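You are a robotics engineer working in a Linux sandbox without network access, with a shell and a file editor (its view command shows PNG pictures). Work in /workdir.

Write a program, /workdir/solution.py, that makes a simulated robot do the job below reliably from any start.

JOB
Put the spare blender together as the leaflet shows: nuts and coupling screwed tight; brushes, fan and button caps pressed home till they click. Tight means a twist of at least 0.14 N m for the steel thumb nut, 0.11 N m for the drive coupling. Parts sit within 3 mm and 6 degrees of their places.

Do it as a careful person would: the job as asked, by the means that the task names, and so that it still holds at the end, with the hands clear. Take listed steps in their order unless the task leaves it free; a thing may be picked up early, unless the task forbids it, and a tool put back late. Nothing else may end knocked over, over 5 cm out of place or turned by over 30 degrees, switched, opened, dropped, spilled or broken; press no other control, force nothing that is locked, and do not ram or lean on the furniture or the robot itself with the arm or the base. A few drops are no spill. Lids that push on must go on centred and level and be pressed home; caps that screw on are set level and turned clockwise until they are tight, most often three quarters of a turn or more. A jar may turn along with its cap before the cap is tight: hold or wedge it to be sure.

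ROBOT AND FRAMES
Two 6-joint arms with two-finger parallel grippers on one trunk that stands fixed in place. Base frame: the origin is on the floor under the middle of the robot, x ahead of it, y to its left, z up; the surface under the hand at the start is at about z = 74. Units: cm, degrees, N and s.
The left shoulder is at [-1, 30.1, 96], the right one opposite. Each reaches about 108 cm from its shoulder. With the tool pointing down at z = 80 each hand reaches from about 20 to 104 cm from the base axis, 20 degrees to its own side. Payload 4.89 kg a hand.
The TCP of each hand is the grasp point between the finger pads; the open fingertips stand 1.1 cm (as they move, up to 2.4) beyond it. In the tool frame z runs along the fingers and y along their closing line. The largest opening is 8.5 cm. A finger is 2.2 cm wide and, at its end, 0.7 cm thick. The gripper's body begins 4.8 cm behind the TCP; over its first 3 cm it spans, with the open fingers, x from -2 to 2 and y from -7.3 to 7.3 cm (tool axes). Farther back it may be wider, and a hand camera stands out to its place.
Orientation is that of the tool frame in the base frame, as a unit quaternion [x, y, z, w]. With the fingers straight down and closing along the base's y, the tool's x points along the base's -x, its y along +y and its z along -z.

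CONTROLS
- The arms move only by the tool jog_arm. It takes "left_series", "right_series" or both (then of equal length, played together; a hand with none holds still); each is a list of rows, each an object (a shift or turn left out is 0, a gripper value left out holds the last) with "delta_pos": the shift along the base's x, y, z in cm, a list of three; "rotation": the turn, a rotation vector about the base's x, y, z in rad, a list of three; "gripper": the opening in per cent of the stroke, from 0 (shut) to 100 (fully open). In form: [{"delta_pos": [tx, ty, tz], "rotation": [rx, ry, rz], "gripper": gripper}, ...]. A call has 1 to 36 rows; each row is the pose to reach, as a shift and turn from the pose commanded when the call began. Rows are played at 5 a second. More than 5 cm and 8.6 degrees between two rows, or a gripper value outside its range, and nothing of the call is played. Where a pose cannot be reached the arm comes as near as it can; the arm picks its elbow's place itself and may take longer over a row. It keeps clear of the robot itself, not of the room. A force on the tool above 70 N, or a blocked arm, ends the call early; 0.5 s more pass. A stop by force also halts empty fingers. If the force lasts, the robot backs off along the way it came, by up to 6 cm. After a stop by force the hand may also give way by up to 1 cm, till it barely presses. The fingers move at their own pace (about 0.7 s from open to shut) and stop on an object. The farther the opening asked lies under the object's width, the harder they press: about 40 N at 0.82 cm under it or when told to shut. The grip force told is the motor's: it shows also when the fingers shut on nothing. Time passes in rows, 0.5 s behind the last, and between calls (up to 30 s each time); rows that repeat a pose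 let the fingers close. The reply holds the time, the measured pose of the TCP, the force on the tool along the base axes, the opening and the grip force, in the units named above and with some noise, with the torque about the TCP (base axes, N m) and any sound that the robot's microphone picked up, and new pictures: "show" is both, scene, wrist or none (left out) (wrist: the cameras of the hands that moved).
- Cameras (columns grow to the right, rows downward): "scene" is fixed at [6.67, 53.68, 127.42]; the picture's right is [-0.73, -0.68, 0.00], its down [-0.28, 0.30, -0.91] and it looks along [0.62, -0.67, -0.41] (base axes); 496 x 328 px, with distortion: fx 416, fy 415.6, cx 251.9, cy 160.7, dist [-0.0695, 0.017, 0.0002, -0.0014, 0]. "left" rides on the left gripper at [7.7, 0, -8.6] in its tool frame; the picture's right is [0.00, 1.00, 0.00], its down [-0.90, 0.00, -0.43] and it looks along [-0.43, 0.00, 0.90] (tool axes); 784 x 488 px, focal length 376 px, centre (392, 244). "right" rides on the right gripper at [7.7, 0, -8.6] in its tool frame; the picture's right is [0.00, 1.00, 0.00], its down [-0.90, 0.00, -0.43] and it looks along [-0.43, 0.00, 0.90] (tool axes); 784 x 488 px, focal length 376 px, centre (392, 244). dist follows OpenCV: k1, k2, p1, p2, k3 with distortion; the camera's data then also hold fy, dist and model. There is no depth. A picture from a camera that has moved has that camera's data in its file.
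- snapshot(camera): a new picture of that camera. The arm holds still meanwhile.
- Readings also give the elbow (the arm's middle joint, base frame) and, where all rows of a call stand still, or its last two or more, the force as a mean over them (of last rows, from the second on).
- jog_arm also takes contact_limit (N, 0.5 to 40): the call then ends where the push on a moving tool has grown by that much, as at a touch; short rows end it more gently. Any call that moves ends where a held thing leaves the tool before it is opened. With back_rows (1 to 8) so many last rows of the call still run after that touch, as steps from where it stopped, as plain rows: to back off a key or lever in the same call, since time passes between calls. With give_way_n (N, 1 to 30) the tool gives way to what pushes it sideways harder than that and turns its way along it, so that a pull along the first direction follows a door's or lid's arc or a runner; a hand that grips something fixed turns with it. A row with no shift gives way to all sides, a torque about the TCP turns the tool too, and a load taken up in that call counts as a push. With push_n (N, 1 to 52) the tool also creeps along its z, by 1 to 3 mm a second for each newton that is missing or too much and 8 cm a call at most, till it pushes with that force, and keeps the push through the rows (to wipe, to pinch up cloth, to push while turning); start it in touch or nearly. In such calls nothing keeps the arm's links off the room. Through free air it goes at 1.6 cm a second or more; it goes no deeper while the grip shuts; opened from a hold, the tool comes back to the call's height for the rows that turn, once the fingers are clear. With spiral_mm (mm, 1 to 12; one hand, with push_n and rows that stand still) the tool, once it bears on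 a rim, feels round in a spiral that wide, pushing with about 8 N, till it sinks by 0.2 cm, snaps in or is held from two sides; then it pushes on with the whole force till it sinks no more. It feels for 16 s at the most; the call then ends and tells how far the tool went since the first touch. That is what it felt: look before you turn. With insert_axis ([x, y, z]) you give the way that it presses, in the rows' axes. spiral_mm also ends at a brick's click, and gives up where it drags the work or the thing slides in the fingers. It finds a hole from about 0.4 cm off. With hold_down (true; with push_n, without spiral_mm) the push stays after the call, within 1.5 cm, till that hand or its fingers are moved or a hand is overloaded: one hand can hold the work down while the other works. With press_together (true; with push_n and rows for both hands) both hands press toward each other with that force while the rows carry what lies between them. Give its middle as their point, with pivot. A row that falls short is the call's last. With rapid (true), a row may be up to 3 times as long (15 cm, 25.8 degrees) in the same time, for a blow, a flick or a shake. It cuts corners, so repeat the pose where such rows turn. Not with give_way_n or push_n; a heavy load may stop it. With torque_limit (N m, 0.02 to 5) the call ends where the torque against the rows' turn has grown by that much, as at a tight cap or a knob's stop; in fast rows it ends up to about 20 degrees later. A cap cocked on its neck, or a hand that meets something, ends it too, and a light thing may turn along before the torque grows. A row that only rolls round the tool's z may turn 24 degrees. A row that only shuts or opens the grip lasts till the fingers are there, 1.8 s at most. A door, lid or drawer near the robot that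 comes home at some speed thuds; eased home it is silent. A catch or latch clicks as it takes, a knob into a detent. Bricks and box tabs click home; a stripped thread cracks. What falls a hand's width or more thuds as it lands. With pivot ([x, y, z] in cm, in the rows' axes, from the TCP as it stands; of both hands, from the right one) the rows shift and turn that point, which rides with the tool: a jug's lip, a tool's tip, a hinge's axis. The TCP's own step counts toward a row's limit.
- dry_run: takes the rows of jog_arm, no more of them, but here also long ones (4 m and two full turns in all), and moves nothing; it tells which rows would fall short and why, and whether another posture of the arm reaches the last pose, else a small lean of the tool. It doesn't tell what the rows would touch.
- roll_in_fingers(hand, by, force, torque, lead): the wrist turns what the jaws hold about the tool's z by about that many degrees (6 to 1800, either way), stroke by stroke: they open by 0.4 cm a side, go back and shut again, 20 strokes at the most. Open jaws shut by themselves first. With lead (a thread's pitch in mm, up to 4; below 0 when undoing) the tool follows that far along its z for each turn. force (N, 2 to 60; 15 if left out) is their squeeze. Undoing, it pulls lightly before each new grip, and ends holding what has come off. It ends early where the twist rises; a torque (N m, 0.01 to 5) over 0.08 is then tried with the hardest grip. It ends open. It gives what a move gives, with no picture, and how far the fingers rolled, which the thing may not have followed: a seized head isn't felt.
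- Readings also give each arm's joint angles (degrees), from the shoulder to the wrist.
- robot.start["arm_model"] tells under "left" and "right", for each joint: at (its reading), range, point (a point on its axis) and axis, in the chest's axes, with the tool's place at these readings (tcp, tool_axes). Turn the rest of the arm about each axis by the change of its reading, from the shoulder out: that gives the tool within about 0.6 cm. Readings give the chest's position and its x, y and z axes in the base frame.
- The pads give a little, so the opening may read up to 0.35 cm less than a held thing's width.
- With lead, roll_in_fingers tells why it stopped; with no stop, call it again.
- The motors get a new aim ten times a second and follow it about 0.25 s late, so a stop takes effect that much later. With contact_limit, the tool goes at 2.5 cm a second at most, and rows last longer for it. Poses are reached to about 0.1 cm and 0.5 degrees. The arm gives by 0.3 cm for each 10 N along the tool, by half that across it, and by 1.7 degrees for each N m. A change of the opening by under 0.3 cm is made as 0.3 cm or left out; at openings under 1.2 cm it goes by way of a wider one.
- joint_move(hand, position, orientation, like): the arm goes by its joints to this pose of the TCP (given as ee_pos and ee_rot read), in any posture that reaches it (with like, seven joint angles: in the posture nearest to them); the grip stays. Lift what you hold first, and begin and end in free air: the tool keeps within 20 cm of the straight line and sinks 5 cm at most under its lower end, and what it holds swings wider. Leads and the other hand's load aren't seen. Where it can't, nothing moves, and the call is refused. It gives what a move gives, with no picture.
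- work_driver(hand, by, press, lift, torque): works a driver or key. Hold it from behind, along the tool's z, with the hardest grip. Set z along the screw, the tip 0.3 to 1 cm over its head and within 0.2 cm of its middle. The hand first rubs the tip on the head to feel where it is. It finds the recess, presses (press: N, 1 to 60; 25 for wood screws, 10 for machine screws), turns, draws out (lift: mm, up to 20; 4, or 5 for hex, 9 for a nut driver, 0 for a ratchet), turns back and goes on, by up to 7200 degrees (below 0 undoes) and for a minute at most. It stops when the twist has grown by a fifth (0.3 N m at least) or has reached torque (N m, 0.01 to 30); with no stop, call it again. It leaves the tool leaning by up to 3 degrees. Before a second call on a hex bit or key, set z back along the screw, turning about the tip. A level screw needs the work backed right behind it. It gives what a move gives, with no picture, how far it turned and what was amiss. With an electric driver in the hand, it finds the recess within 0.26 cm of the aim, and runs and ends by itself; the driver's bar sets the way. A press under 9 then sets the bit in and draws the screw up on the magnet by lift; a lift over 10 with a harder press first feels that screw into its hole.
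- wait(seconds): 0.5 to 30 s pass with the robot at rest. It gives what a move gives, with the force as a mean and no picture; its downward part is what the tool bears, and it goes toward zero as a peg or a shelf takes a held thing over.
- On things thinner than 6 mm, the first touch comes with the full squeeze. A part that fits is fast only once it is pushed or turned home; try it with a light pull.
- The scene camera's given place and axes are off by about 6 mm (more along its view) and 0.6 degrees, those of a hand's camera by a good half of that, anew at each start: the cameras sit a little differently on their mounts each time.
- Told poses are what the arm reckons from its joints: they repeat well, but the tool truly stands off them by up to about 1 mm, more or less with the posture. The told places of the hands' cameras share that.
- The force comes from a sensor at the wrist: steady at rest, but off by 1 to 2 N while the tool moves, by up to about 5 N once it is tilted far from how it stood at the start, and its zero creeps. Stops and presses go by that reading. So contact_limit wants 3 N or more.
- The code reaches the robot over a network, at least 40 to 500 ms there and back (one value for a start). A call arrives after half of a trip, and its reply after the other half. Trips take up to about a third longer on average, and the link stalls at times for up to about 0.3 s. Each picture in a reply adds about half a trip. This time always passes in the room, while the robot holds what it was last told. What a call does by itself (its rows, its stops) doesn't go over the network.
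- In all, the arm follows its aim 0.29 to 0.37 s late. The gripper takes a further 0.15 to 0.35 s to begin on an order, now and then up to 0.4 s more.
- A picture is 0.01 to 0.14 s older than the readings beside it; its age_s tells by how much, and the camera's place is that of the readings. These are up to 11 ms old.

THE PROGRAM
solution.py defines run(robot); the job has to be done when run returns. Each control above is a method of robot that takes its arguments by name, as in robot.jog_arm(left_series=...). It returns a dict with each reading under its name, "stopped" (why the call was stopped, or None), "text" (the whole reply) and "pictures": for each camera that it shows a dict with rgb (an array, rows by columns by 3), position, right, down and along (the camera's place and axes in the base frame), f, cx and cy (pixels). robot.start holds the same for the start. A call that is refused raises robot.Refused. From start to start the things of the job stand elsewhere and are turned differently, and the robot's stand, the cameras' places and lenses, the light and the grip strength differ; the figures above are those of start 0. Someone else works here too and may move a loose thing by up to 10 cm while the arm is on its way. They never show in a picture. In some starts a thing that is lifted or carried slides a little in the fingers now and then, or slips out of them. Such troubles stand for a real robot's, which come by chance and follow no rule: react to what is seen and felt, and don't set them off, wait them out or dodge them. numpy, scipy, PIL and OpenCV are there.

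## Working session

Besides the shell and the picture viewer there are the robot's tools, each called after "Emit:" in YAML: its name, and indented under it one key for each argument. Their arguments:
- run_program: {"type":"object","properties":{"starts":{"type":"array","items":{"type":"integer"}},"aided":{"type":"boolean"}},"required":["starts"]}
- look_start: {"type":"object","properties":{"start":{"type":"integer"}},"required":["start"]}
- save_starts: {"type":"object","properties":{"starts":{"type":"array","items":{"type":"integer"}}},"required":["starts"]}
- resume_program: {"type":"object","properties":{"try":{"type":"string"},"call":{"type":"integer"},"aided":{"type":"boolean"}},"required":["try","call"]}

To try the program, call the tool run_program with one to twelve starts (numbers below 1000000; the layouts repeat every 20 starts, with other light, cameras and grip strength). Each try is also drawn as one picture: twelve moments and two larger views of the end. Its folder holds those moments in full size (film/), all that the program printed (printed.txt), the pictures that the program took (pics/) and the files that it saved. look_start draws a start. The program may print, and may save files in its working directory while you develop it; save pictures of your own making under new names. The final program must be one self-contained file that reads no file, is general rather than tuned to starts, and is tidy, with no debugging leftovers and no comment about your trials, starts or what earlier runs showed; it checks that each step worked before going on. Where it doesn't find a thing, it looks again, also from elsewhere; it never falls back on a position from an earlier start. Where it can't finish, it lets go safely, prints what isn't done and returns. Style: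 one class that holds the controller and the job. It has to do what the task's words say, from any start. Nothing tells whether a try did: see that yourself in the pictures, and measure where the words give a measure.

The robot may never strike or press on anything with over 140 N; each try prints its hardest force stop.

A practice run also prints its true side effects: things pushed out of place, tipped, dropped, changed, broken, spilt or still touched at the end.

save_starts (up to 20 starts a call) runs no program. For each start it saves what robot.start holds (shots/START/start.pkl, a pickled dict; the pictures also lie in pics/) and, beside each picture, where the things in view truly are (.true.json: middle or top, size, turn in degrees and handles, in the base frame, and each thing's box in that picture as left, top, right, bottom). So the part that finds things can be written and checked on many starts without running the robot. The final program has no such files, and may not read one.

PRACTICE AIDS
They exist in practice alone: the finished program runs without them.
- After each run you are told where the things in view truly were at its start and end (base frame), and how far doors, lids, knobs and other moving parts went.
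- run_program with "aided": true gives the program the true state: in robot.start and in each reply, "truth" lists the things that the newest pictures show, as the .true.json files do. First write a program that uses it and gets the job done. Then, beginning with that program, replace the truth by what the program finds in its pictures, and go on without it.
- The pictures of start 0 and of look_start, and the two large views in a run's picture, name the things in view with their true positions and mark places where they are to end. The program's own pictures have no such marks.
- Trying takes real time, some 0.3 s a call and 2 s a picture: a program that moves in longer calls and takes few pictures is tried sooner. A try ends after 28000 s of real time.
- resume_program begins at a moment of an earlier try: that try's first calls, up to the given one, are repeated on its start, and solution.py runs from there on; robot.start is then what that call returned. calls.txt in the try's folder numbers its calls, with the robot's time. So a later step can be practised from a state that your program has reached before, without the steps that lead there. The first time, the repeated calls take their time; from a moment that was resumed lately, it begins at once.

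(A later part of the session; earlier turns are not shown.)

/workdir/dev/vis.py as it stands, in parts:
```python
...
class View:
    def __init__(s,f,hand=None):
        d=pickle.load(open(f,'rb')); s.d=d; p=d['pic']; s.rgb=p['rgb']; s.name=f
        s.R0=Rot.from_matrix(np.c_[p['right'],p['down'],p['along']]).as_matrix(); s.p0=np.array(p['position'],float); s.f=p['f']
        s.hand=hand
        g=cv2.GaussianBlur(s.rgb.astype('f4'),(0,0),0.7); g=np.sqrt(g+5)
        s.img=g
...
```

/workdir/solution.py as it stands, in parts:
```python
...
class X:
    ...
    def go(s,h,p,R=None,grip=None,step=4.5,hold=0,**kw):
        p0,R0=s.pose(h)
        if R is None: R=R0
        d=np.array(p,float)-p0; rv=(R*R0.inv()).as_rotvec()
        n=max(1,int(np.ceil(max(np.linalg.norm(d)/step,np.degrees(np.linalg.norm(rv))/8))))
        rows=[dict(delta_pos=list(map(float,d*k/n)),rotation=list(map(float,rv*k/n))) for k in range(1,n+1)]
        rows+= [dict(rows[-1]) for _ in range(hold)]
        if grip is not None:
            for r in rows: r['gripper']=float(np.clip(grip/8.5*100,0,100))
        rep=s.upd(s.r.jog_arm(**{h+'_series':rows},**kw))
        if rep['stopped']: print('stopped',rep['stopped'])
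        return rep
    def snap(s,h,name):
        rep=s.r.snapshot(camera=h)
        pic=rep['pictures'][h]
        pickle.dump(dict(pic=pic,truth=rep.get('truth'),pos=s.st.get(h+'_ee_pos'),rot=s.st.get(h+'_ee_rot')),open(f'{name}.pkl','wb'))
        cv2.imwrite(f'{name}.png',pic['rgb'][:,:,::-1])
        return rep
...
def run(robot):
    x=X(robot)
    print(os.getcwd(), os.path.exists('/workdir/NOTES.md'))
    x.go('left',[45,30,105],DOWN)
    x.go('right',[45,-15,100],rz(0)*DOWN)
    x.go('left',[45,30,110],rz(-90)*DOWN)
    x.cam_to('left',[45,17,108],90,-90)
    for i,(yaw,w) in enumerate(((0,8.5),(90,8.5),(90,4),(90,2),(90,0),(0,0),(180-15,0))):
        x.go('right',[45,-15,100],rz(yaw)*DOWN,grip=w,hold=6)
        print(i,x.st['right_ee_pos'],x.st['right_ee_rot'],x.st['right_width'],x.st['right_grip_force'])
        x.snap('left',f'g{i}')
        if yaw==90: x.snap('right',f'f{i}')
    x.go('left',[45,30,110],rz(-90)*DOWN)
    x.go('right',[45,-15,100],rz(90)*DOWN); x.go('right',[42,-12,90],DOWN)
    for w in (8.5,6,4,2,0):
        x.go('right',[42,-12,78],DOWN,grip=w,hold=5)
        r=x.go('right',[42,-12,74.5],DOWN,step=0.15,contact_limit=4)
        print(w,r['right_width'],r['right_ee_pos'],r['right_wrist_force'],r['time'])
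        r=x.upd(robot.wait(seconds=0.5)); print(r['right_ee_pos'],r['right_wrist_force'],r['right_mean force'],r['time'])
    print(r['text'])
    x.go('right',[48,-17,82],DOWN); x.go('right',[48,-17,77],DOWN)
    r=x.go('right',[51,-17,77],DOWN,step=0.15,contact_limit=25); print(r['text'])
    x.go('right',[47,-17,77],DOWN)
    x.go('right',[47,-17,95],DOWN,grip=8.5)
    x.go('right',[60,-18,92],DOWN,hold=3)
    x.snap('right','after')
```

View /workdir/view/a.png

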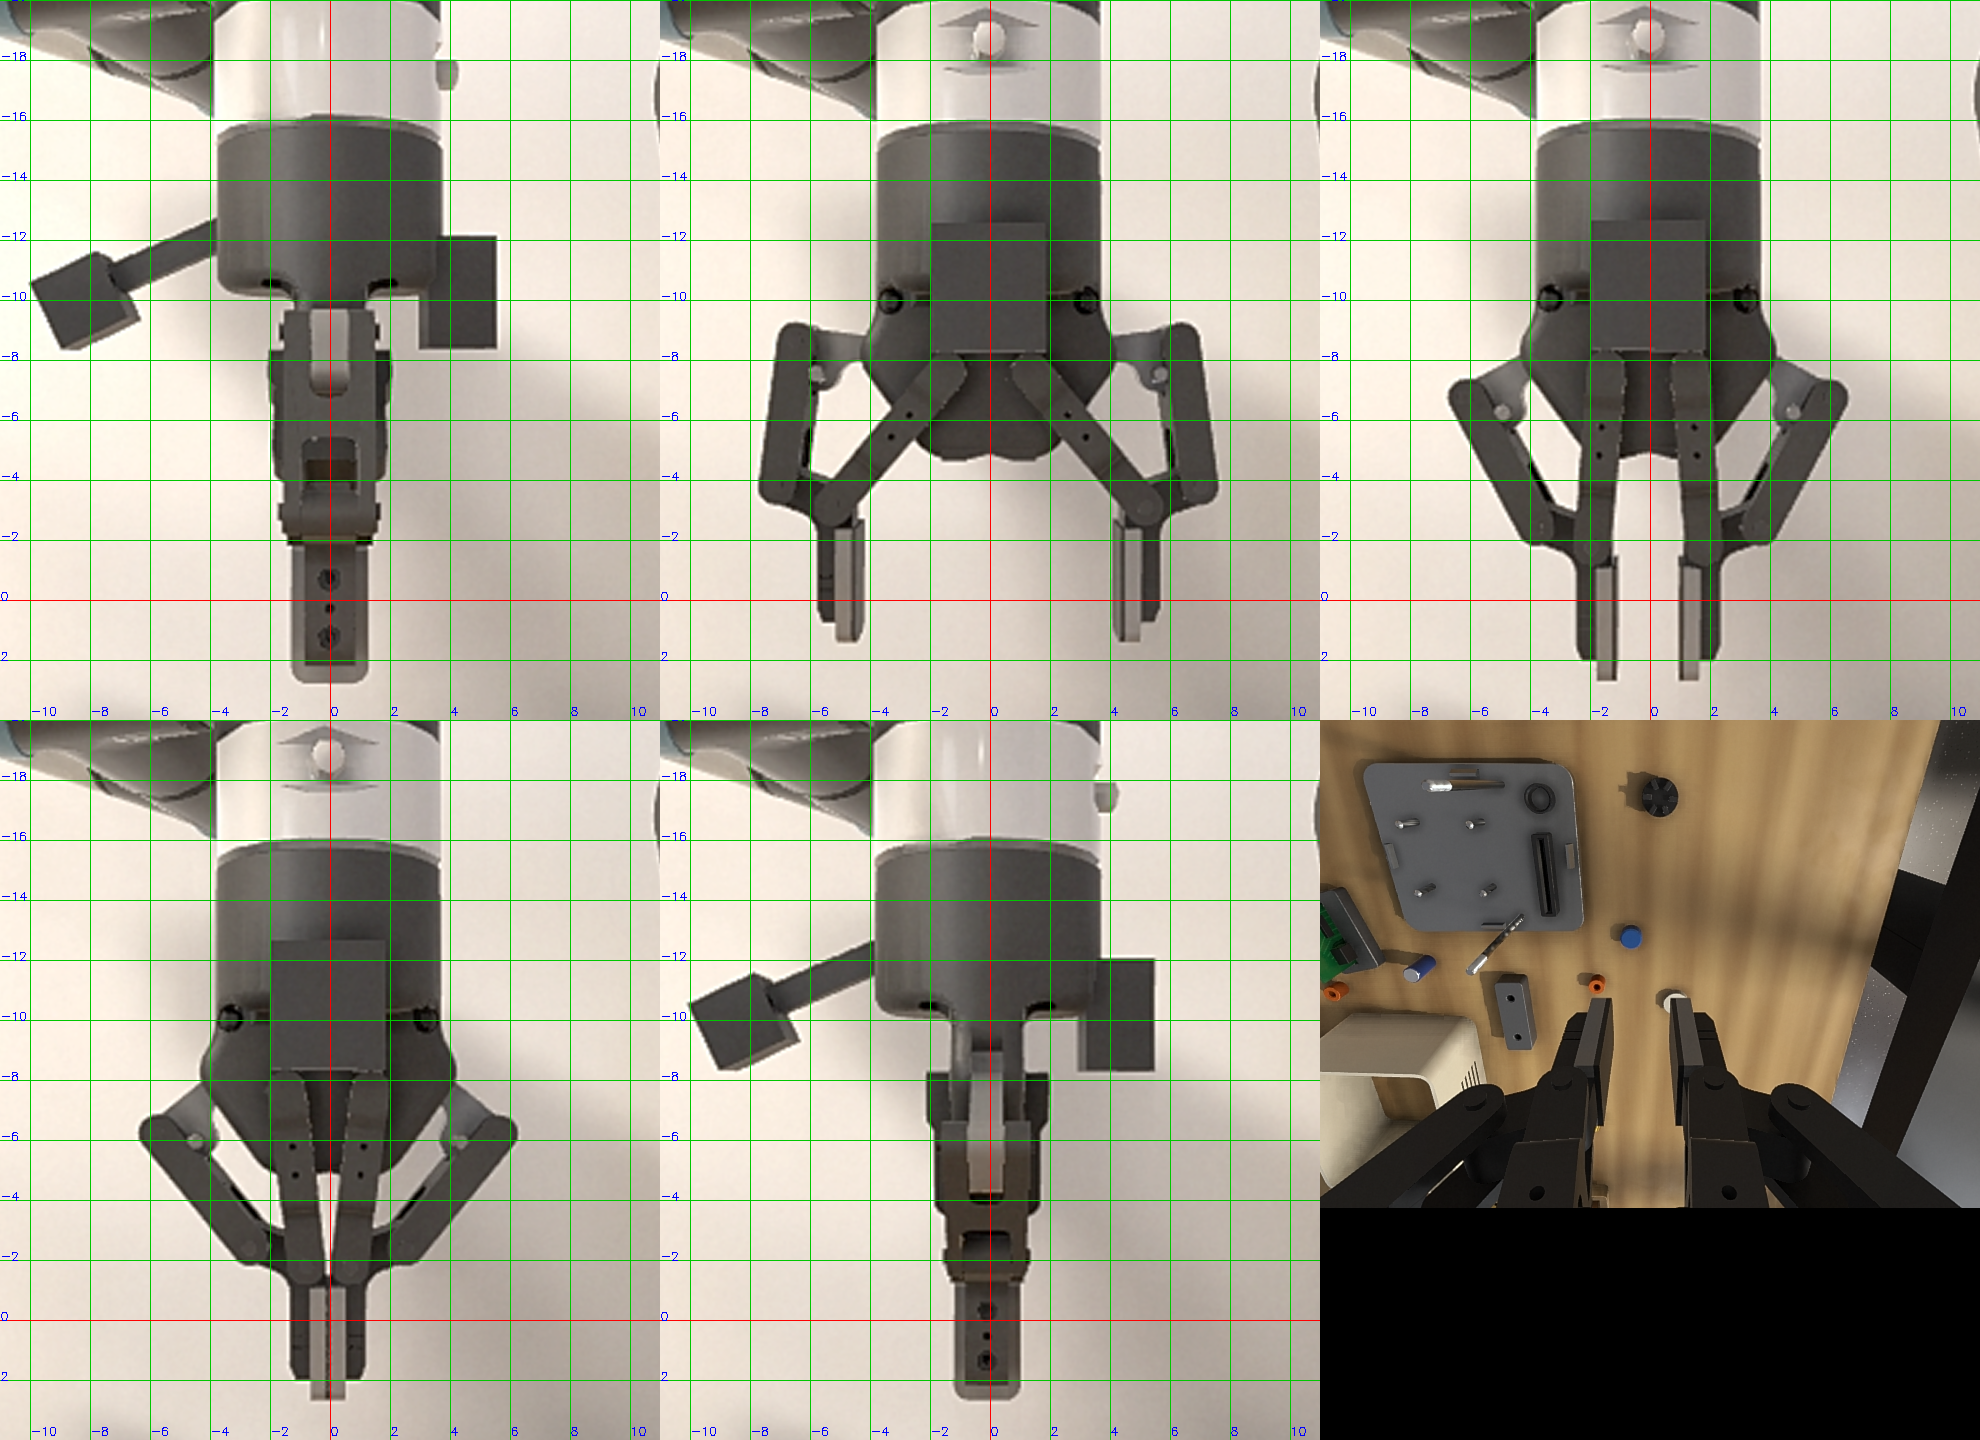

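```bash
cd /workdir
cat > dev/core.py <<'E'
from types import SimpleNamespace as Record

import cv2
import numpy as np
from scipy.spatial.transform import Rotation

TABLE = 74.0
TOP, FOOT, SIDES = 1, 2, 4
ALL = TOP | FOOT | SIDES


def frame(position=(0, 0, 0), turn=(0, 0, 0)):
    pose = np.eye(4)
    pose[:3, :3] = Rotation.from_rotvec(np.radians(turn)).as_matrix()
    pose[:3, 3] = position
    return pose


def spin(angle):
    return frame(turn=(0, 0, angle))


def pointing(position, yaw=0.0, lean=0.0):
    return frame(position, (0, 0, yaw)) @ frame(turn=(0, 180 + lean, 0))


def shifted(pose, shift):
    return frame(shift) @ pose


def raised(pose, height):
    return shifted(pose, (0, 0, height))


def carry(pose, points):
    return np.asarray(points) @ pose[:3, :3].T + pose[:3, 3]


def turn_of(matrix):
    return np.degrees(Rotation.from_matrix(matrix[:3, :3]).as_rotvec())


inverse = np.linalg.inv
norm = np.linalg.norm


def slab(x, y, half_x, half_y, corner, low, high, edges=ALL, hole=False):
    return x, y, half_x, half_y, corner, low, high, edges, hole


def disc(x, y, radius, low, high, edges=ALL):
    return slab(x, y, radius, radius, radius, low, high, edges)


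def bore(x, y, radius, low, high, edges=TOP):
    return slab(x, y, radius, radius, radius, low, high, edges, True)


def distance(solids, points):
    points = points[..., None, :]
    gap = np.abs(points[..., :2] - solids[:, :2]) - solids[:, 2:4] + solids[:, 4:5]
    outside = np.maximum(gap, 0)
    flat = np.hypot(outside[..., 0], outside[..., 1]) + np.minimum(gap.max(-1), 0) - solids[:, 4]
    holes = solids[:, 8] > 0
    tall = np.maximum(solids[:, 5] - points[..., 2], points[..., 2] - solids[:, 6]) - 0.1 * holes
    each = np.hypot(np.maximum(flat, 0), np.maximum(tall, 0)) + np.minimum(np.maximum(flat, tall), 0)
    nearest = each[..., ~holes].min(-1)
    return np.maximum(nearest, -each[..., holes].min(-1)) if holes.any() else nearest


def rim(half_x, half_y, corner, step):
    pieces = []
    for quarter in range(4):
        a, b = (half_y, half_x) if quarter % 2 else (half_x, half_y)
        count = int(round(2 * (b - corner) / step))
        along = ((np.arange(count) + 0.5) / max(count, 1) * 2 - 1) * (b - corner)
        line = np.array([a + 1j * along, np.full(count, 1j)])
        count = max(int(round(np.pi / 2 * corner / step)), 3 * (corner == a))
        arc = np.exp(0.5j * np.pi * (np.arange(count) + 0.5) / max(count, 1))
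        bend = np.array([complex(a - corner, b - corner) + corner * arc, 1j * arc])
        pieces.append(np.hstack([line, bend]) * 1j ** quarter)
    return np.hstack(pieces)


def outline(solids, eye, step):
    rows = [np.zeros((0, 6))]
    for x, y, half_x, half_y, corner, low, high, edges, hole in solids:
        edges = int(edges)
        if not edges:
            continue
        at, way = rim(half_x, half_y, corner, step)
        for flag, z in ((TOP, high), (FOOT, low)):
            if edges & flag:
                rows.append(np.c_[x + at.real, y + at.imag, np.full(len(at), z), way.real, way.imag, 0 * at.real])
        toward = complex(eye[0] - x, eye[1] - y)
        if edges & SIDES and corner == half_x == half_y and abs(toward) > corner:
            z = np.arange(low + step / 2, high, step)
            for sign in (-1, 1):
                side = corner * np.exp(1j * (np.angle(toward) + sign * np.arccos(corner / abs(toward))))
                rows.append(np.outer(z, (0, 0, 1, 0, 0, 0)) + (x + side.real, y + side.imag, 0, 0, 0, 1))
    rows = np.vstack(rows)
    return rows[:, :3], rows[:, 3:]


PAIR = (-1, 1)
STUDS = [(2.2 + 2.7 * i, 2.7 * j) for i in PAIR for j in PAIR]
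RODS = [(-2.6, 5.5 * j) for j in PAIR]
SHAPES = {name: np.array(solids, float) for name, solids in {
    'plate': [slab(0, 0, 8.3, 7, 1.45, -1.5, 0, TOP), disc(-5.7, -4.5, 1.08, 0, 1.2),
              bore(-5.7, -4.5, 0.85, 0.1, 1.2, 0), slab(-5.5, 1.6, 0.67, 3.48, 0.1, 0, 1.42)]
             + [disc(x, y, 0.25, 0, 2.6, 0) for x, y in STUDS]
             + [disc(x, y, 0.27, 0, 11.4, SIDES) for x, y in RODS],
    'block': [slab(0, 0, 1.4, 4.18, 0.3, 0, 1.93, TOP)] + [bore(0, 2.4 * j, 0.33, 0.2, 1.93) for j in PAIR],
    'mount': [disc(0, 0, 0.79, 0, 1.38), bore(0, 0, 0.32, 0, 1.38, TOP | FOOT)],
    'motor': [slab(0, 0, 3.48, 4.19, 0.55, 0, 0.4, TOP), disc(0, 0, 2.2, 0.4, 5.1, TOP),
              disc(0, 0, 2.56, 1.4, 4.1), disc(0, 0, 1.89, 5.1, 5.5, TOP), disc(0, 0, 0.39, 5.5, 10.25, TOP | SIDES)]
             + [bore(2.7 * i, 2.7 * j, 0.36, 0, 0.4) for i in PAIR for j in PAIR]
             + [disc(0, 3.35 * j, 0.75, 0.4, 3.78) for j in PAIR] + [bore(0, 3.35 * j, 0.33, 2, 3.78) for j in PAIR],
    'brush': [disc(0, 0, 0.31, 0.1, 1.6, FOOT | SIDES), disc(0, 0, 0.69, 1.6, 2.88)],
    'fan': [disc(0, 0, 2.7, 0, 0.15, TOP), disc(0, 0, 0.8, 0, 1.35, TOP), bore(0, 0, 0.41, 0, 1.35)],
    'capacitor': [disc(0, 0, 0.79, 0, 3.15)],
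    'board': [slab(0, 0, 0.08, 3, 0, 0, 5.5)],
    'housing': [slab(0, 0, 8.3, 7, 1.45, 0, 9.2), slab(0, 0, 7.92, 6.62, 1.07, 0, 9.2, TOP | FOOT, True)],
    'deck': [slab(0, 0, 8.3, 7, 1.45, 0, 0.55, TOP), disc(2.2, 0, 4.4, 0.55, 2.15, TOP),
             bore(2.2, 0, 4.0, 0.65, 2.15), bore(2.2, 0, 0.55, 0, 0.55)]
            + [bore(x, y, 0.34, 0, 0.55) for x, y in RODS]
            + [disc(-5.87, 1.6 * j, 0.87, 0.5, 0.56, TOP) for j in (-3, -1, 1, 3)]
            + [disc(-5.87, 1.6 * j, 0.28, 0.55, 1.3, 0) for j in (-3, -1, 1, 3)],
    'nut': [disc(0, 0, 0.7, 0, 0.6, 0), disc(0, 0, 1.04, 0.6, 1.98, TOP | SIDES), bore(0, 0, 0.3, 0, 1.98)],
    'seal': [disc(0, 0, 1.3, 0, 0.88), bore(0, 0, 0.42, 0, 0.88, TOP | FOOT)],
    'coupling': [disc(0, 0, 1.49, 0, 1.37)],
    'cap': [disc(0, 0, 1.02, 0, 1.18)],
}.items()}


def reach_of_tips(width):
    return 2.43 - 0.0235 * (width - 1) ** 2


def finger_solids(width):
    tip, solids = reach_of_tips(width), []
    for j in PAIR:
        solids += [slab(0, j * (width / 2 + 0.37), 1.12, 0.37, 0, tip - 3.9, tip + 0.03),
                   slab(0, j * (width / 2 + 1.0), 0.85, 0.35, 0, tip - 3.9, tip - 0.6),
                   slab(0, j * (width / 2 + 1.7), 1.6, 1.65, 0, tip - 6.0, tip - 3.8),
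                   slab(0, j * (width / 4 + 4.0), 1.9, 3.9 - width / 4, 0, -8.0, tip - 5.3)]
    return np.array(solids, float)


def posture(hand, pose):
    mirror = np.array([1, 1 if hand == 'right' else -1, 1.0])
    base, up = np.array([6, -42, 96.0]), np.array([0, 0, 1.0])
    tool_x, tool_z = pose[:3, 0] * mirror, pose[:3, 2] * mirror
    wrist = pose[:3, 3] * mirror - base - 24.2 * tool_z
    if norm(wrist[:2]) < 25:
        return None
    swing = np.arctan2(wrist[1], wrist[0]) - np.arcsin(13.4 / norm(wrist[:2]))
    out, side = np.array([np.cos(swing), np.sin(swing), 0]), np.array([-np.sin(swing), np.cos(swing), 0])
    pitch = np.arctan2(-tool_z @ out, -tool_z[2])
    link = out * np.cos(pitch) - up * np.sin(pitch)
    end = wrist - 10 * link - 12.7 * side
    bend = ((end @ out) ** 2 + end[2] ** 2 - 42.5 ** 2 - 39.2 ** 2) / (2 * 42.5 * 39.2)
    if abs(bend) >= 1:
        return None
    bend = np.arccos(bend)
    lift = np.arctan2(end @ out, end[2]) - np.arctan2(39.2 * np.sin(bend), 42.5 + 39.2 * np.cos(bend))
    roll = np.arctan2(-tool_x @ np.cross(tool_z, link), -tool_x @ link)
    elbow = 42.5 * (out * np.sin(lift) + up * np.cos(lift)) + 0.7 * side
    balls = [(elbow + side, 6.0), ((elbow + 2 * end) / 3, 4.2), (end - 1.8 * side, 4.3), (end + 6 * side, 4.3),
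             (wrist - 11.8 * link, 4.3), (wrist - 5 * link, 4.3), (wrist - 1.8 * tool_z, 4.3), (wrist + 5 * tool_z, 4.0)]
    return Record(bend=np.degrees(bend), roll=np.degrees(roll), skew=np.degrees(np.arcsin(tool_z @ side)),
                  balls=np.array([[*((centre + base) * mirror), radius] for centre, radius in balls]))


class Job:
    def __init__(self, robot):
        self.robot = robot
        self.state = dict(robot.start)
        self.mount_error = {'left': np.eye(4), 'right': np.eye(4)}

    def call(self, name, **arguments):
        reply = getattr(self.robot, name)(**arguments)
        self.state.update(reply)
        return reply

    def tool(self, hand):
        pose = frame(self.state[hand + '_ee_pos'])
        pose[:3, :3] = Rotation.from_quat(self.state[hand + '_ee_rot']).as_matrix()
        return pose

    def width(self, hand):
        return self.state[hand + '_width']

    def play(self, hand, poses, opening=None, **options):
        start = self.tool(hand)
        rows = [{'delta_pos': (pose[:3, 3] - start[:3, 3]).tolist(),
                 'rotation': np.radians(turn_of(pose[:3, :3] @ start[:3, :3].T)).tolist()} for pose in poses]
        if opening is not None:
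            rows[0]['gripper'] = float(np.clip(opening / 0.085, 0, 100))
        return self.call('jog_arm', **{hand + '_series': rows}, **options)

    @staticmethod
    def between(start, goal, step=4.0, detour=0):
        def split(pose):
            axis = np.cross((0, 0, -1), pose[:3, 2])
            lean = axis / (norm(axis) + 1e-9) * np.degrees(np.arctan2(norm(axis), -pose[2, 2]))
            level = frame(turn=-lean) @ pose
            return np.r_[pose[:3, 3], lean, np.degrees(np.arctan2(-level[1, 0], -level[0, 0]))]
        a, b = split(start), split(goal)
        b[6] = a[6] + (b[6] - a[6] + 180) % 360 - 180 + 360 * detour
        count = int(max(norm(b[:3] - a[:3]) / step, (norm(b[3:6] - a[3:6]) + abs(b[6] - a[6])) / 8)) + 1
        return [frame(c[:3], c[3:6]) @ pointing((0, 0, 0), c[6]) for c in np.linspace(a, b, count + 1)[1:]]

    def glide(self, hand, goal, opening=None, step=4.0, rest=0, **options):
        start = self.tool(hand)
        for detour in (0, 1, -1):
            path = self.between(start, goal, step, detour)
            rolls = [p.roll for p in (posture(hand, pose) for pose in [start] + path) if p]
            if np.abs(np.diff(rolls)).max(initial=0) < 90:
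                break
        size = 20 if len(path) > 20 and step > 1 else 36 - rest
        for first in range(0, len(path), size):
            reply = self.play(hand, path[first:first + size] + [goal] * (rest if first + size >= len(path) else 0), opening, **options)
            if reply['stopped']:
                break
        return reply

    def grip(self, hand, opening):
        return self.play(hand, [self.tool(hand)] * 3, opening)

    def look(self, hand):
        picture = self.call('snapshot', camera=hand)['pictures'][hand]
        return self.view_of(picture, hand, self.tool(hand), self.width(hand))

    def view_of(self, picture, hand, tool, width):
        told = frame(picture['position'])
        told[:3, :3] = Rotation.from_matrix(np.c_[picture['right'], picture['down'], picture['along']]).as_matrix()
        rgb = cv2.GaussianBlur(picture['rgb'].astype(np.float32), (0, 0), 0.7)
        mixed = rgb @ np.array([[0.4, 0.9, 0.3], [0.45, -0.9, 0.5], [0.15, 0, -0.8]], np.float32)
        return Record(hand=hand, told=told, focal=picture['f'], centre=np.array([picture['cx'], picture['cy']]) - 0.5,
                      rgb=rgb, mixed=mixed, fingers=(finger_solids(width), tool), fields={})

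    def camera(self, view):
        return view.told @ self.mount_error[view.hand]

    def project(self, view, points):
        local = carry(inverse(self.camera(view)), points)
        return local[..., :2] / np.maximum(local[..., 2:], 1e-3) * view.focal + view.centre

    def unhidden(self, view, points, bodies):
        eye = self.camera(view)[:3, 3]
        rays = eye - points
        lengths = norm(rays, axis=1)
        pixels = self.project(view, points)
        seen = ((pixels > 4) & (pixels < 2 * view.centre - 4)).all(1)
        for solids, pose in bodies:
            centre = carry(pose, (0, 0, (solids[:, 5].min() + solids[:, 6].max()) / 2))
            size = np.hypot(norm(np.abs(solids[:, :2]) + solids[:, 2:4], axis=1).max(), np.ptp(solids[:, 5:7]) / 2)
            along = ((centre - points) * rays).sum(1) / lengths
            near = np.flatnonzero(seen & (((centre - points) ** 2).sum(1) - along ** 2 < size ** 2) & (along > -size))
            local, way = carry(inverse(pose), points[near]), rays[near] / lengths[near, None] @ pose[:3, :3]
            gone = np.maximum(along[near] - size, 0.07)
            limit = np.minimum(along[near] + size, lengths[near] - 2)
            while len(near):
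                gap = distance(solids, local + way * gone[:, None])
                seen[near[gap < -0.02]] = False
                gone = gone + np.maximum(gap, 0.05 + 0.04 * np.minimum(gone, 4))
                on = (gap >= -0.02) & (gone < limit)
                near, local, way, gone, limit = near[on], local[on], way[on], gone[on], limit[on]
        return seen

    def contour(self, view, bodies, screens=(), spacing=4.0):
        eye = self.camera(view)[:3, 3]
        points, ways = [], []
        for solids, pose in bodies:
            step = spacing * norm(eye - pose[:3, 3]) / view.focal
            at, way = outline(solids, carry(inverse(pose), eye), step)
            points.append(carry(pose, at))
            ways.append(way @ pose[:3, :3].T)
        points, ways = np.vstack(points), np.vstack(ways)
        sight = (points - eye) / norm(points - eye, axis=1)[:, None]
        keep = norm(np.cross(sight, ways), axis=1) > 0.3
        keep[keep] = self.unhidden(view, points[keep], [view.fingers, *bodies, *screens])
        return points[keep], ways[keep]

    def normals(self, view, points, ways):
        pixels = self.project(view, points)
        along = self.project(view, points + 0.01 * ways) - pixels
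        return pixels, along[..., ::-1] * (-1, 1) / (norm(along, axis=-1, keepdims=True) + 1e-12)

    @staticmethod
    def sample(image, pixels):
        flat = pixels.reshape(-1, 2).astype(np.float32)
        flat = np.vstack([flat, np.zeros((-len(flat) % 1024 or 1024, 2), np.float32)]).reshape(-1, 1024, 2)
        values = cv2.remap(image, flat, None, cv2.INTER_LINEAR)
        return values.reshape(-1, *image.shape[2:])[:pixels.size // 2].reshape(*pixels.shape[:-1], *image.shape[2:])

    def edge_field(self, view, blur):
        if 0 not in view.fields:
            dx, dy = (cv2.Sobel(view.mixed, cv2.CV_32F, *order) / 8 for order in ((1, 0), (0, 1)))
            xx, xy, yy = (dx * dx).sum(2), (dx * dy).sum(2), (dy * dy).sum(2)
            floor = (0.03 * (view.mixed[..., 0] + 25)) ** 2
            view.fields[0] = np.dstack([xx - yy, 2 * xy]) / (xx + yy + floor)[..., None]
        if blur not in view.fields:
            view.fields[blur] = cv2.GaussianBlur(view.fields[0], (0, 0), blur)
        return view.fields[blur]

    def edge_match(self, view, points, ways, blur=0):
        pixels, normal = self.normals(view, points, ways)
        field = self.sample(self.edge_field(view, blur), pixels)
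        return field[..., 0] * (normal[..., 0] ** 2 - normal[..., 1] ** 2) + field[..., 1] * 2 * normal.prod(-1)

    def nearest_edges(self, view, pixels, normal, span):
        steps = np.arange(-span - 1.5, span + 1.6, 0.5)
        line = pixels[:, None] + normal[:, None] * steps[:, None]
        across = normal[:, None, ::-1] * (-1, 1)
        profile = sum(self.sample(view.mixed, line + k * across) for k in (-1, 0, 1)) / 3
        slope = norm(profile[:, 2:] - profile[:, :-2], axis=2)
        strength = slope[:, 1:-1] / (profile[:, 2:-2, 0] + 25)
        peaks = (slope[:, 1:-1] >= slope[:, :-2]) & (slope[:, 1:-1] > slope[:, 2:])
        merit = np.sqrt(strength) * peaks * np.exp(-(steps[2:-2] / span) ** 2)
        index, best = np.arange(len(pixels)), merit.argmax(1)
        before, here, after = (slope[index, best + k] for k in range(3))
        offset = steps[2 + best] + 0.25 * np.clip((before - after) / np.minimum(before - 2 * here + after, -1e-6), -1, 1)
        return offset, np.clip((strength[index, best] - 0.015) / 0.08, 0, 1) * peaks[index, best]

    def fit(self, views, bodies, pose, doubt, screens=(), spans=(5, 3, 2, 1.5), calibrate=False, axes=None):
        """bodies: (solids, pose relative to `pose`)."""
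        axes = pose[:3, :3].copy() if axes is None else axes
        stiffness = 1 / np.r_[doubt, [0.4] * 6 if calibrate else []] ** 2
        total = np.zeros(len(stiffness))
        for number, span in enumerate(spans):
            if number in (0, 2):
                placed = [(solids, pose @ offset) for solids, offset in bodies]
                contours = [self.contour(view, placed, screens) for view in views]
                contours = [(carry(inverse(pose), points), ways @ pose[:3, :3]) for points, ways in contours]
            rows, offsets, weights = [], [], []
            for view, (points, ways) in zip(views, contours):
                points, camera = carry(pose, points), self.camera(view)
                pixels, normal = self.normals(view, points, ways @ pose[:3, :3].T)
                offset, weight = self.nearest_edges(view, pixels, normal, span)
                local = carry(inverse(camera), points)
                pull = np.c_[normal, -(normal * local[:, :2]).sum(1) / local[:, 2]] * view.focal / local[:, 2:]
                world = pull @ camera[:3, :3].T
                row = [world @ axes, np.radians(np.cross(points - pose[:3, 3], world)) @ axes]
                rows.append(np.hstack(row + [-pull, -np.radians(np.cross(local, pull))] * calibrate))
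                offsets.append(offset)
                weights.append(weight / max(1.0, np.sqrt(len(weight) / 20)))
            rows, offsets, weights = np.vstack(rows), np.hstack(offsets), np.hstack(weights)
            step = np.zeros(len(total))
            for scale in np.geomspace(span, max(0.5, span / 5), 6):
                robust = 2 * weights / (1 + ((rows @ step - offsets) / scale) ** 2)
                information = rows.T * robust @ rows + np.diag(stiffness)
                step = np.linalg.solve(information, rows.T @ (robust * offsets) - stiffness * total)
            total += step
            pose = frame(pose[:3, 3] + axes @ step[:3], axes @ step[3:6]) @ shifted(pose, -pose[:3, 3])
            if calibrate:
                self.mount_error[views[0].hand] = self.mount_error[views[0].hand] @ frame(step[6:9], step[9:])
        matches = np.hstack([self.edge_match(view, carry(pose, points), ways @ pose[:3, :3].T)
                             for view, (points, ways) in zip(views, contours)])
        return Record(pose=pose, match=matches.sum() / (len(matches) + 3), count=len(matches), change=total,
                      spread=np.sqrt(np.diag(np.linalg.inv(information))))

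    def sweep(self, view, bodies, pose, radius, yaws=(0,), screens=()):
        """Best pose on a level grid around `pose`."""
        step = max(2.0 * norm(self.camera(view)[:3, 3] - pose[:3, 3]) / view.focal, radius / 12)
        line = np.arange(-int(radius / step), int(radius / step) + 1) * step
        shifts = np.array([(x, y, 0) for x in line for y in line])
        best = -9, pose
        for yaw in yaws:
            turned = frame(pose[:3, 3], (0, 0, yaw)) @ shifted(pose, -pose[:3, 3])
            points, ways = self.contour(view, [(solids, turned @ offset) for solids, offset in bodies], screens, 6)
            scores = self.edge_match(view, points + shifts[:, None], ways, 1.5).sum(1) / (len(points) + 3)
            if scores.max() > best[0]:
                best = scores.max(), shifted(turned, shifts[scores.argmax()])
        return best[1]
E
cat > dev/tail0.py <<'E'

import pickle, time
np.set_printoptions(precision=2, suppress=True, linewidth=200)
FLAT=(1,1,0.02,0.05,0.05,10); I4=np.eye(4)
class Dev(Job):
    n=0
    def call(s,name,**a):
        s.n+=1
        r=super().call(name,**a)
        base={'time','chest'}
        extra=[l for l in r['text'].split('\n') if not l.startswith(('time:','left_','right_','chest','taken','left joints','right joints'))]
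        if extra or r['stopped']: print('   #%d'%s.n,name,' | '.join(extra)[:400])
        return r
    def show(s,name,view,bodies,zoom=2):
        im=cv2.resize(view.rgb[:,:,::-1].clip(0,255).astype('u1'),None,fx=zoom,fy=zoom,interpolation=cv2.INTER_CUBIC)
        if bodies:
            p,w=s.contour(view,bodies)
            for u in np.round((s.project(view,p)+.5)*zoom-.5).astype(int): cv2.circle(im,(int(u[0]),int(u[1])),1,(0,255,0),-1)
        cv2.imwrite(name+'.jpg',im,[1,92])
    def F(s,h): return np.array(s.state[h+'_wrist_force'])
    def rep(s,h,tag,ref=None):
        p=s.tool(h)[:3,3]-(0 if ref is None else ref[:3,3])
        print(tag,'#%d'%s.n,'t',s.state['time'],'p',p,'F',s.F(h),'T',s.state[h+'_torque'],'w',s.width(h),'g',s.state[h+'_grip_force'])
    def calib(s,h,guess):
        views=[]; P=[(SHAPES['plate'],I4)]
        for yaw,lean in ((-80,0),(0,-20),(0,15),(80,0),(80,-20)):
            s.glide(h,pointing(guess[:3,3],yaw,lean)@frame((0,0,-18)),8.5,rest=1)
            views.append(s.look(h))
            if len(views)==1:
                guess=s.sweep(views[0],P,guess,3); guess=s.fit(views,P,guess,(1,1,.3,.05,.05,5)).pose
        r=s.fit(views,P,guess,(1,1,.5,.05,.05,5),spans=(12,8,6,4,3,2,1.5),calibrate=True)
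        print('calib',r.pose[:3,3],turn_of(r.pose),r.change,r.match,r.spread*10)
        return r.pose
    def settle(s,h,goal,tol=0.02):
        for k in range(3):
            if norm(s.tool(h)[:3,3]-goal[:3,3])<tol: break
            s.play(h,[goal]*2)
    def see(s,h,kind,pose,doubt=FLAT,radius=1.,name=None,screens=()):
        v=s.look(h); B=[(SHAPES[kind],I4)]
        if radius: pose=s.sweep(v,B,pose,radius,screens=screens)
        r=s.fit([v],B,pose,doubt,screens,axes=np.eye(3))
        print('see',kind,r.pose[:3,3],turn_of(r.pose),'match %.2f n %d'%(r.match,r.count))
        if name: s.show(name,v,[(SHAPES[kind],r.pose)])
        return r.pose,v
    def held(s,h,kind,hold,v,name=None):
        T=s.tool(h)
        r=s.fit([v],[(SHAPES[kind],I4)],T@hold,(.2,.1,.2,1,3,1),axes=T[:3,:3])
        print('held',kind,r.change,'spread',r.spread,'match %.2f n %d'%(r.match,r.count))
        if name: s.show(name,v,[(SHAPES[kind],r.pose)])
        return inverse(T)@r.pose
    def over(s,h,goal,opening=None,z=92):
        T=s.tool(h)
        if T[2,3]<z-1: s.glide(h,raised(T,z-T[2,3]))
        s.glide(h,raised(goal,z-goal[2,3]),opening)
    def pick(s,h,kind,pose,grasp,size,squeeze=1.,name=None,up=5,gap=1.6,doubt=FLAT):
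        """grasp: tool pose in world relative to the part's position (as function)"""
        s.over(h,grasp(pose),size+gap); s.glide(h,raised(grasp(pose),up),rest=1)
        pose,v=s.see(h,kind,pose,doubt,name=name)
        G=grasp(pose); s.glide(h,raised(G,1.5)); s.glide(h,G,step=.5,contact_limit=8); s.settle(h,G,.04); s.rep(h,'at grasp',G)
        s.grip(h,max(size-squeeze,0)); s.rep(h,'gripped',G)
        hold=inverse(s.tool(h))@pose
        s.glide(h,raised(G,1.5),step=.5); s.rep(h,'lifted',G)
        return hold
def axial(low,size,yaw=0,lean=0):
    return lambda pose: pointing(pose[:3,3]+(0,0,low),yaw,lean)@frame((0,0,-reach_of_tips(size)))
E
cat > dev/e1.py <<'E'
def run(robot):
    j=Dev(robot); h='right'
    j.glide('left',pointing((42,45,110)))
    j.glide(h,pointing((50,-25,100)))
    plate=j.calib(h,frame((59,-17,75.5)))
    G=pointing((45,-12,90))
    j.glide(h,G); j.rep(h,'a',G)
    for k in range(3): j.play(h,[G]); j.rep(h,'corr',G); print(turn_of(j.tool(h)@inverse(G)))
    for k in range(3): j.call('jog_arm',right_series=[{}]); j.rep(h,'null',G)
    for k in range(5): j.call('jog_arm',right_series=[{'delta_pos':[0,0,-.5]},{'delta_pos':[0,0,-1]}]); j.rep(h,'down',G); print(turn_of(j.tool(h)@inverse(G)))
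    for k in range(3): j.call('wait',seconds=2); j.rep(h,'wait',G)
    for i,(p,st,yaw,err) in enumerate((((50,-3.9),STUDS[0],-55,0),((51.6,9.9),STUDS[1],55,0.08),((55.6,12),STUDS[2],0,0.16),((77.1,-3.1),STUDS[3],0,0.3))):
        hold=j.pick(h,'mount',frame((*p,74)),axial(.3,1.6,90 if i in(1,2) else 0),1.6,.3,name=f'm{i}')
        part=plate@frame((*st,0)); G=pointing(part[:3,3],yaw)@frame(-hold[:3,3])
        j.over(h,G); j.glide(h,raised(G,7),rest=1)
        plate,v=j.see(h,'plate',plate,radius=0,name=f'p{i}'); hold=j.held(h,'mount',hold,v,f'h{i}')
        part=plate@frame((*st,0)); G=shifted(pointing(part[:3,3],yaw)@frame(-hold[:3,3]),(err,0,0))
        j.glide(h,raised(G,3.1)); j.settle(h,raised(G,3.1)); j.rep(h,'above',G)
        r=j.glide(h,raised(G,-.2),step=.2,contact_limit=6); j.rep(h,'down',G)
        if j.tool(h)[2,3]-G[2,3]>.2:
            r=j.play(h,[j.tool(h)]*3,push_n=12,spiral_mm=4); j.rep(h,'spiral',G)
        j.grip(h,2.6); j.rep(h,'open',G); j.glide(h,raised(G,6),rest=1)
        j.see(h,'mount',part,(.1,.1,.3,1,1,1),0,f'v{i}')
    hold=j.pick(h,'motor',frame((53.8,-32.2,74)),lambda p:p@pointing((0,0,5.9),90),5.0,1,name='mo',up=8,gap=2)
    part=plate@frame((2.2,0,1.4)); G=part@inverse(hold)
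    j.over(h,G,z=96); j.glide(h,raised(G,5),rest=1)
    plate,v=j.see(h,'plate',plate,radius=0,name='p5',screens=[(SHAPES['motor'],j.tool(h)@hold)]); hold=j.held(h,'motor',hold,v,'h5')
    part=plate@frame((2.2,0,1.4)); G=part@inverse(hold)
    j.glide(h,raised(G,1.8)); j.settle(h,raised(G,1.8)); j.rep(h,'above',G)
    r=j.glide(h,raised(G,-.2),step=.2,contact_limit=12); j.rep(h,'down',G)
    if j.tool(h)[2,3]-G[2,3]>.2:
        r=j.play(h,[j.tool(h)]*3,push_n=12,spiral_mm=4); j.rep(h,'spiral',G)
    j.grip(h,6.5); j.glide(h,raised(G,9),rest=1)
    j.see(h,'motor',part,(.1,.1,.3,1,1,1),0,'v5')
    pickle.dump((j.mount_error,plate,j.n),open('/workdir/dev/s2_a.pkl','wb'))
E
cat dev/core.py dev/tail0.py dev/e1.py > solution.py; python3 -c "import solution"
```

```text
(no output)
```

Emit:
run_program:
  starts: [2]

```text
start 2: the program ran to its end; ended at 226 s after 145 calls; force stops 12, the hardest at 87 N; side effects: none; picture: runs/007_start2/film.png
truly, at the start (base frame, cm): rubber mount middle [51.6, 9.9, 74.7], turned -118.0 degrees; rubber mount middle [50.0, -3.9, 74.7], turned 8.0 degrees; rubber mount middle [55.6, 12.0, 74.7], turned 82.0 degrees; rubber mount middle [77.1, -3.1, 74.7], turned -4.0 degrees; blender motor middle [53.8, -32.2, 79.1], turned 91.0 degrees; circuit board middle [73.4, -9.8, 77.0], turned -78.0 degrees; capacitor middle [67.2, -6.2, 75.6], turned 162.0 degrees; blender housing middle [71.2, 8.6, 78.6], turned 178.0 degrees; blender deck middle [73.3, -44.3, 75.1], turned 75.0 degrees; shaft seal middle [41.8, -1.5, 74.4], turned 65.0 degrees; carbon brush middle [50.8, 1.6, 74.7], turned 69.0 degrees; carbon brush middle [51.1, 15.6, 74.7], turned -107.0 degrees; cooling fan middle [76.0, -23.8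, 74.7], turned -8.0 degrees; steel thumb nut middle [61.6, -31.9, 75.0], turned -147.0 degrees; steel thumb nut middle [44.7, -42.5, 75.0], turned -94.0 degrees; drive coupling middle [43.7, -21.5, 75.0], turned -64.0 degrees
truly, at the end (base frame, cm): rubber mount middle [59.2, -13.1, 76.3], turned -136.0 degrees; rubber mount middle [59.9, -18.0, 76.3], turned -33.0 degrees; rubber mount middle [63.9, -20.2, 76.3], turned -13.0 degrees; rubber mount middle [77.1, -3.1, 74.7], turned -4.0 degrees; blender motor middle [60.9, -17.1, 83.3], turned 90.0 degrees; circuit board middle [73.4, -9.8, 77.0], turned -78.0 degrees; capacitor middle [67.2, -6.2, 75.6], turned 162.0 degrees; blender housing middle [70.0, 10.5, 78.6], turned -180.0 degrees; blender deck middle [73.3, -44.3, 75.1], turned 75.0 degrees; shaft seal middle [41.8, -1.5, 74.4], turned 65.0 degrees; carbon brush middle [50.8, 1.6, 74.7], turned 69.0 degrees; carbon brush middle [51.1, 15.6, 74.7], turned -107.0 degrees; cooling fan middle [76.0, -23.8, 74.7], turned -8.0 degrees; steel thumb nut middle [61.6, -31.9, 75.0], turned -147.0 degrees; steel thumb nut middle [44.7, -42.5, 75.0], turned -94.0 degrees; drive coupling middle [43.7, -21.5, 75.0], turned -64.0 degrees
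1] T [-0.06, 0.06, 0.01] w 1.32 g 0.1
   #120 jog_arm stops so far: 12, the hardest at 87 N
open #120 t 178.8 p [-0.02 -0.03 -0.18] F [ 0.6 -0.2  0.3] T [0.03, 0.08, 0.0] w 2.64 g 0.1
   #121 jog_arm stops so far: 12, the hardest at 87 N
see mount [ 63.87 -14.31  75.53] [ 0.01  0.01 -1.2 ] match 0.02 n 58
   #123 jog_arm stops so far: 12, the hardest at 87 N
   #124 jog_arm stops so far: 12, the hardest at 87 N
   #125 jog_arm stops so far: 12, the hardest at 87 N
see motor [ 53.77 -32.23  74.01] [-0.    0.01  0.61] match 0.74 n 432
   #127 jog_arm stops so far: 12, the hardest at 87 N
   #128 jog_arm stops so far: 12, the hardest at 87 N
   #129 jog_arm stops so far: 12, the hardest at 87 N
   #130 jog_arm stops so far: 12, the hardest at 87 N
   #131 jog_arm stops so far: 12, the hardest at 87 N
at grasp #131 t 191.7 p [-0.06 -0.    0.07] F [ 1.2  0.6 -0.3] T [-0.07, 0.16, 0.0] w 7.03 g 0.1
   #132 jog_arm stops so far: 12, the hardest at 87 N
gripped #132 t 194.2 p [-0.08  0.02  0.15] F [-2.1  0.1  3.5] T [0.04, -0.02, 0.01] w 4.88 g 40.4
   #133 jog_arm stops so far: 12, the hardest at 87 N
lifted #133 t 195.5 p [-0.01 -0.06  1.34] F [ 0.3  0.2 -5.6] T [-0.02, 0.05, 0.0] w 4.88 g 40.9
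   #134 jog_arm stops so far: 12, the hardest at 87 N
   #135 jog_arm stops so far: 12, the hardest at 87 N
   #136 jog_arm stops so far: 12, the hardest at 87 N
see plate [ 58.91 -17.04  75.54] [ 0.02  0.01 -0.06] match 0.36 n 370
held motor [-0.    0.08  0.02  0.27  0.02 -0.13] spread [0.01 0.01 0.02 0.09 0.18 0.16] match 0.70 n 499
   #138 jog_arm stops so far: 12, the hardest at 87 N
   #139 jog_arm stops so far: 12, the hardest at 87 N
   #140 jog_arm stops so far: 12, the hardest at 87 N
above #140 t 203.3 p [ 0.02 -0.    1.8 ] F [ 0.5  0.5 -4.7] T [-0.07, 0.04, 0.0] w 4.88 g 39.8
   #141 jog_arm stops so far: 12, the hardest at 87 N | stopped in row 7 (right hand): the force on the tool changed by as much as was asked; the commanded pose now lies on the row's line, as far along as the tool got
down #141 t 205.3 p [0.01 0.01 1.27] F [ 0.5  0.8 -2.8] T [-0.04, -0.01, 0.01] w 4.88 g 39.9
   #142 jog_arm the right tool went since the first touch: [-0.21, -0.04, 0.0] | stops so far: 12, the hardest at 87 N
spiral #142 t 222.6 p [-0.23 -0.05  1.27] F [1.2 1.8 1.1] T [-0.11, 0.06, 0.0] w 4.88 g 40.0
   #143 jog_arm stops so far: 12, the hardest at 87 N
   #144 jog_arm stops so far: 12, the hardest at 87 N
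see motor [ 61.09 -16.89  76.81] [0.71 0.34 0.21] match 0.34 n 416
```

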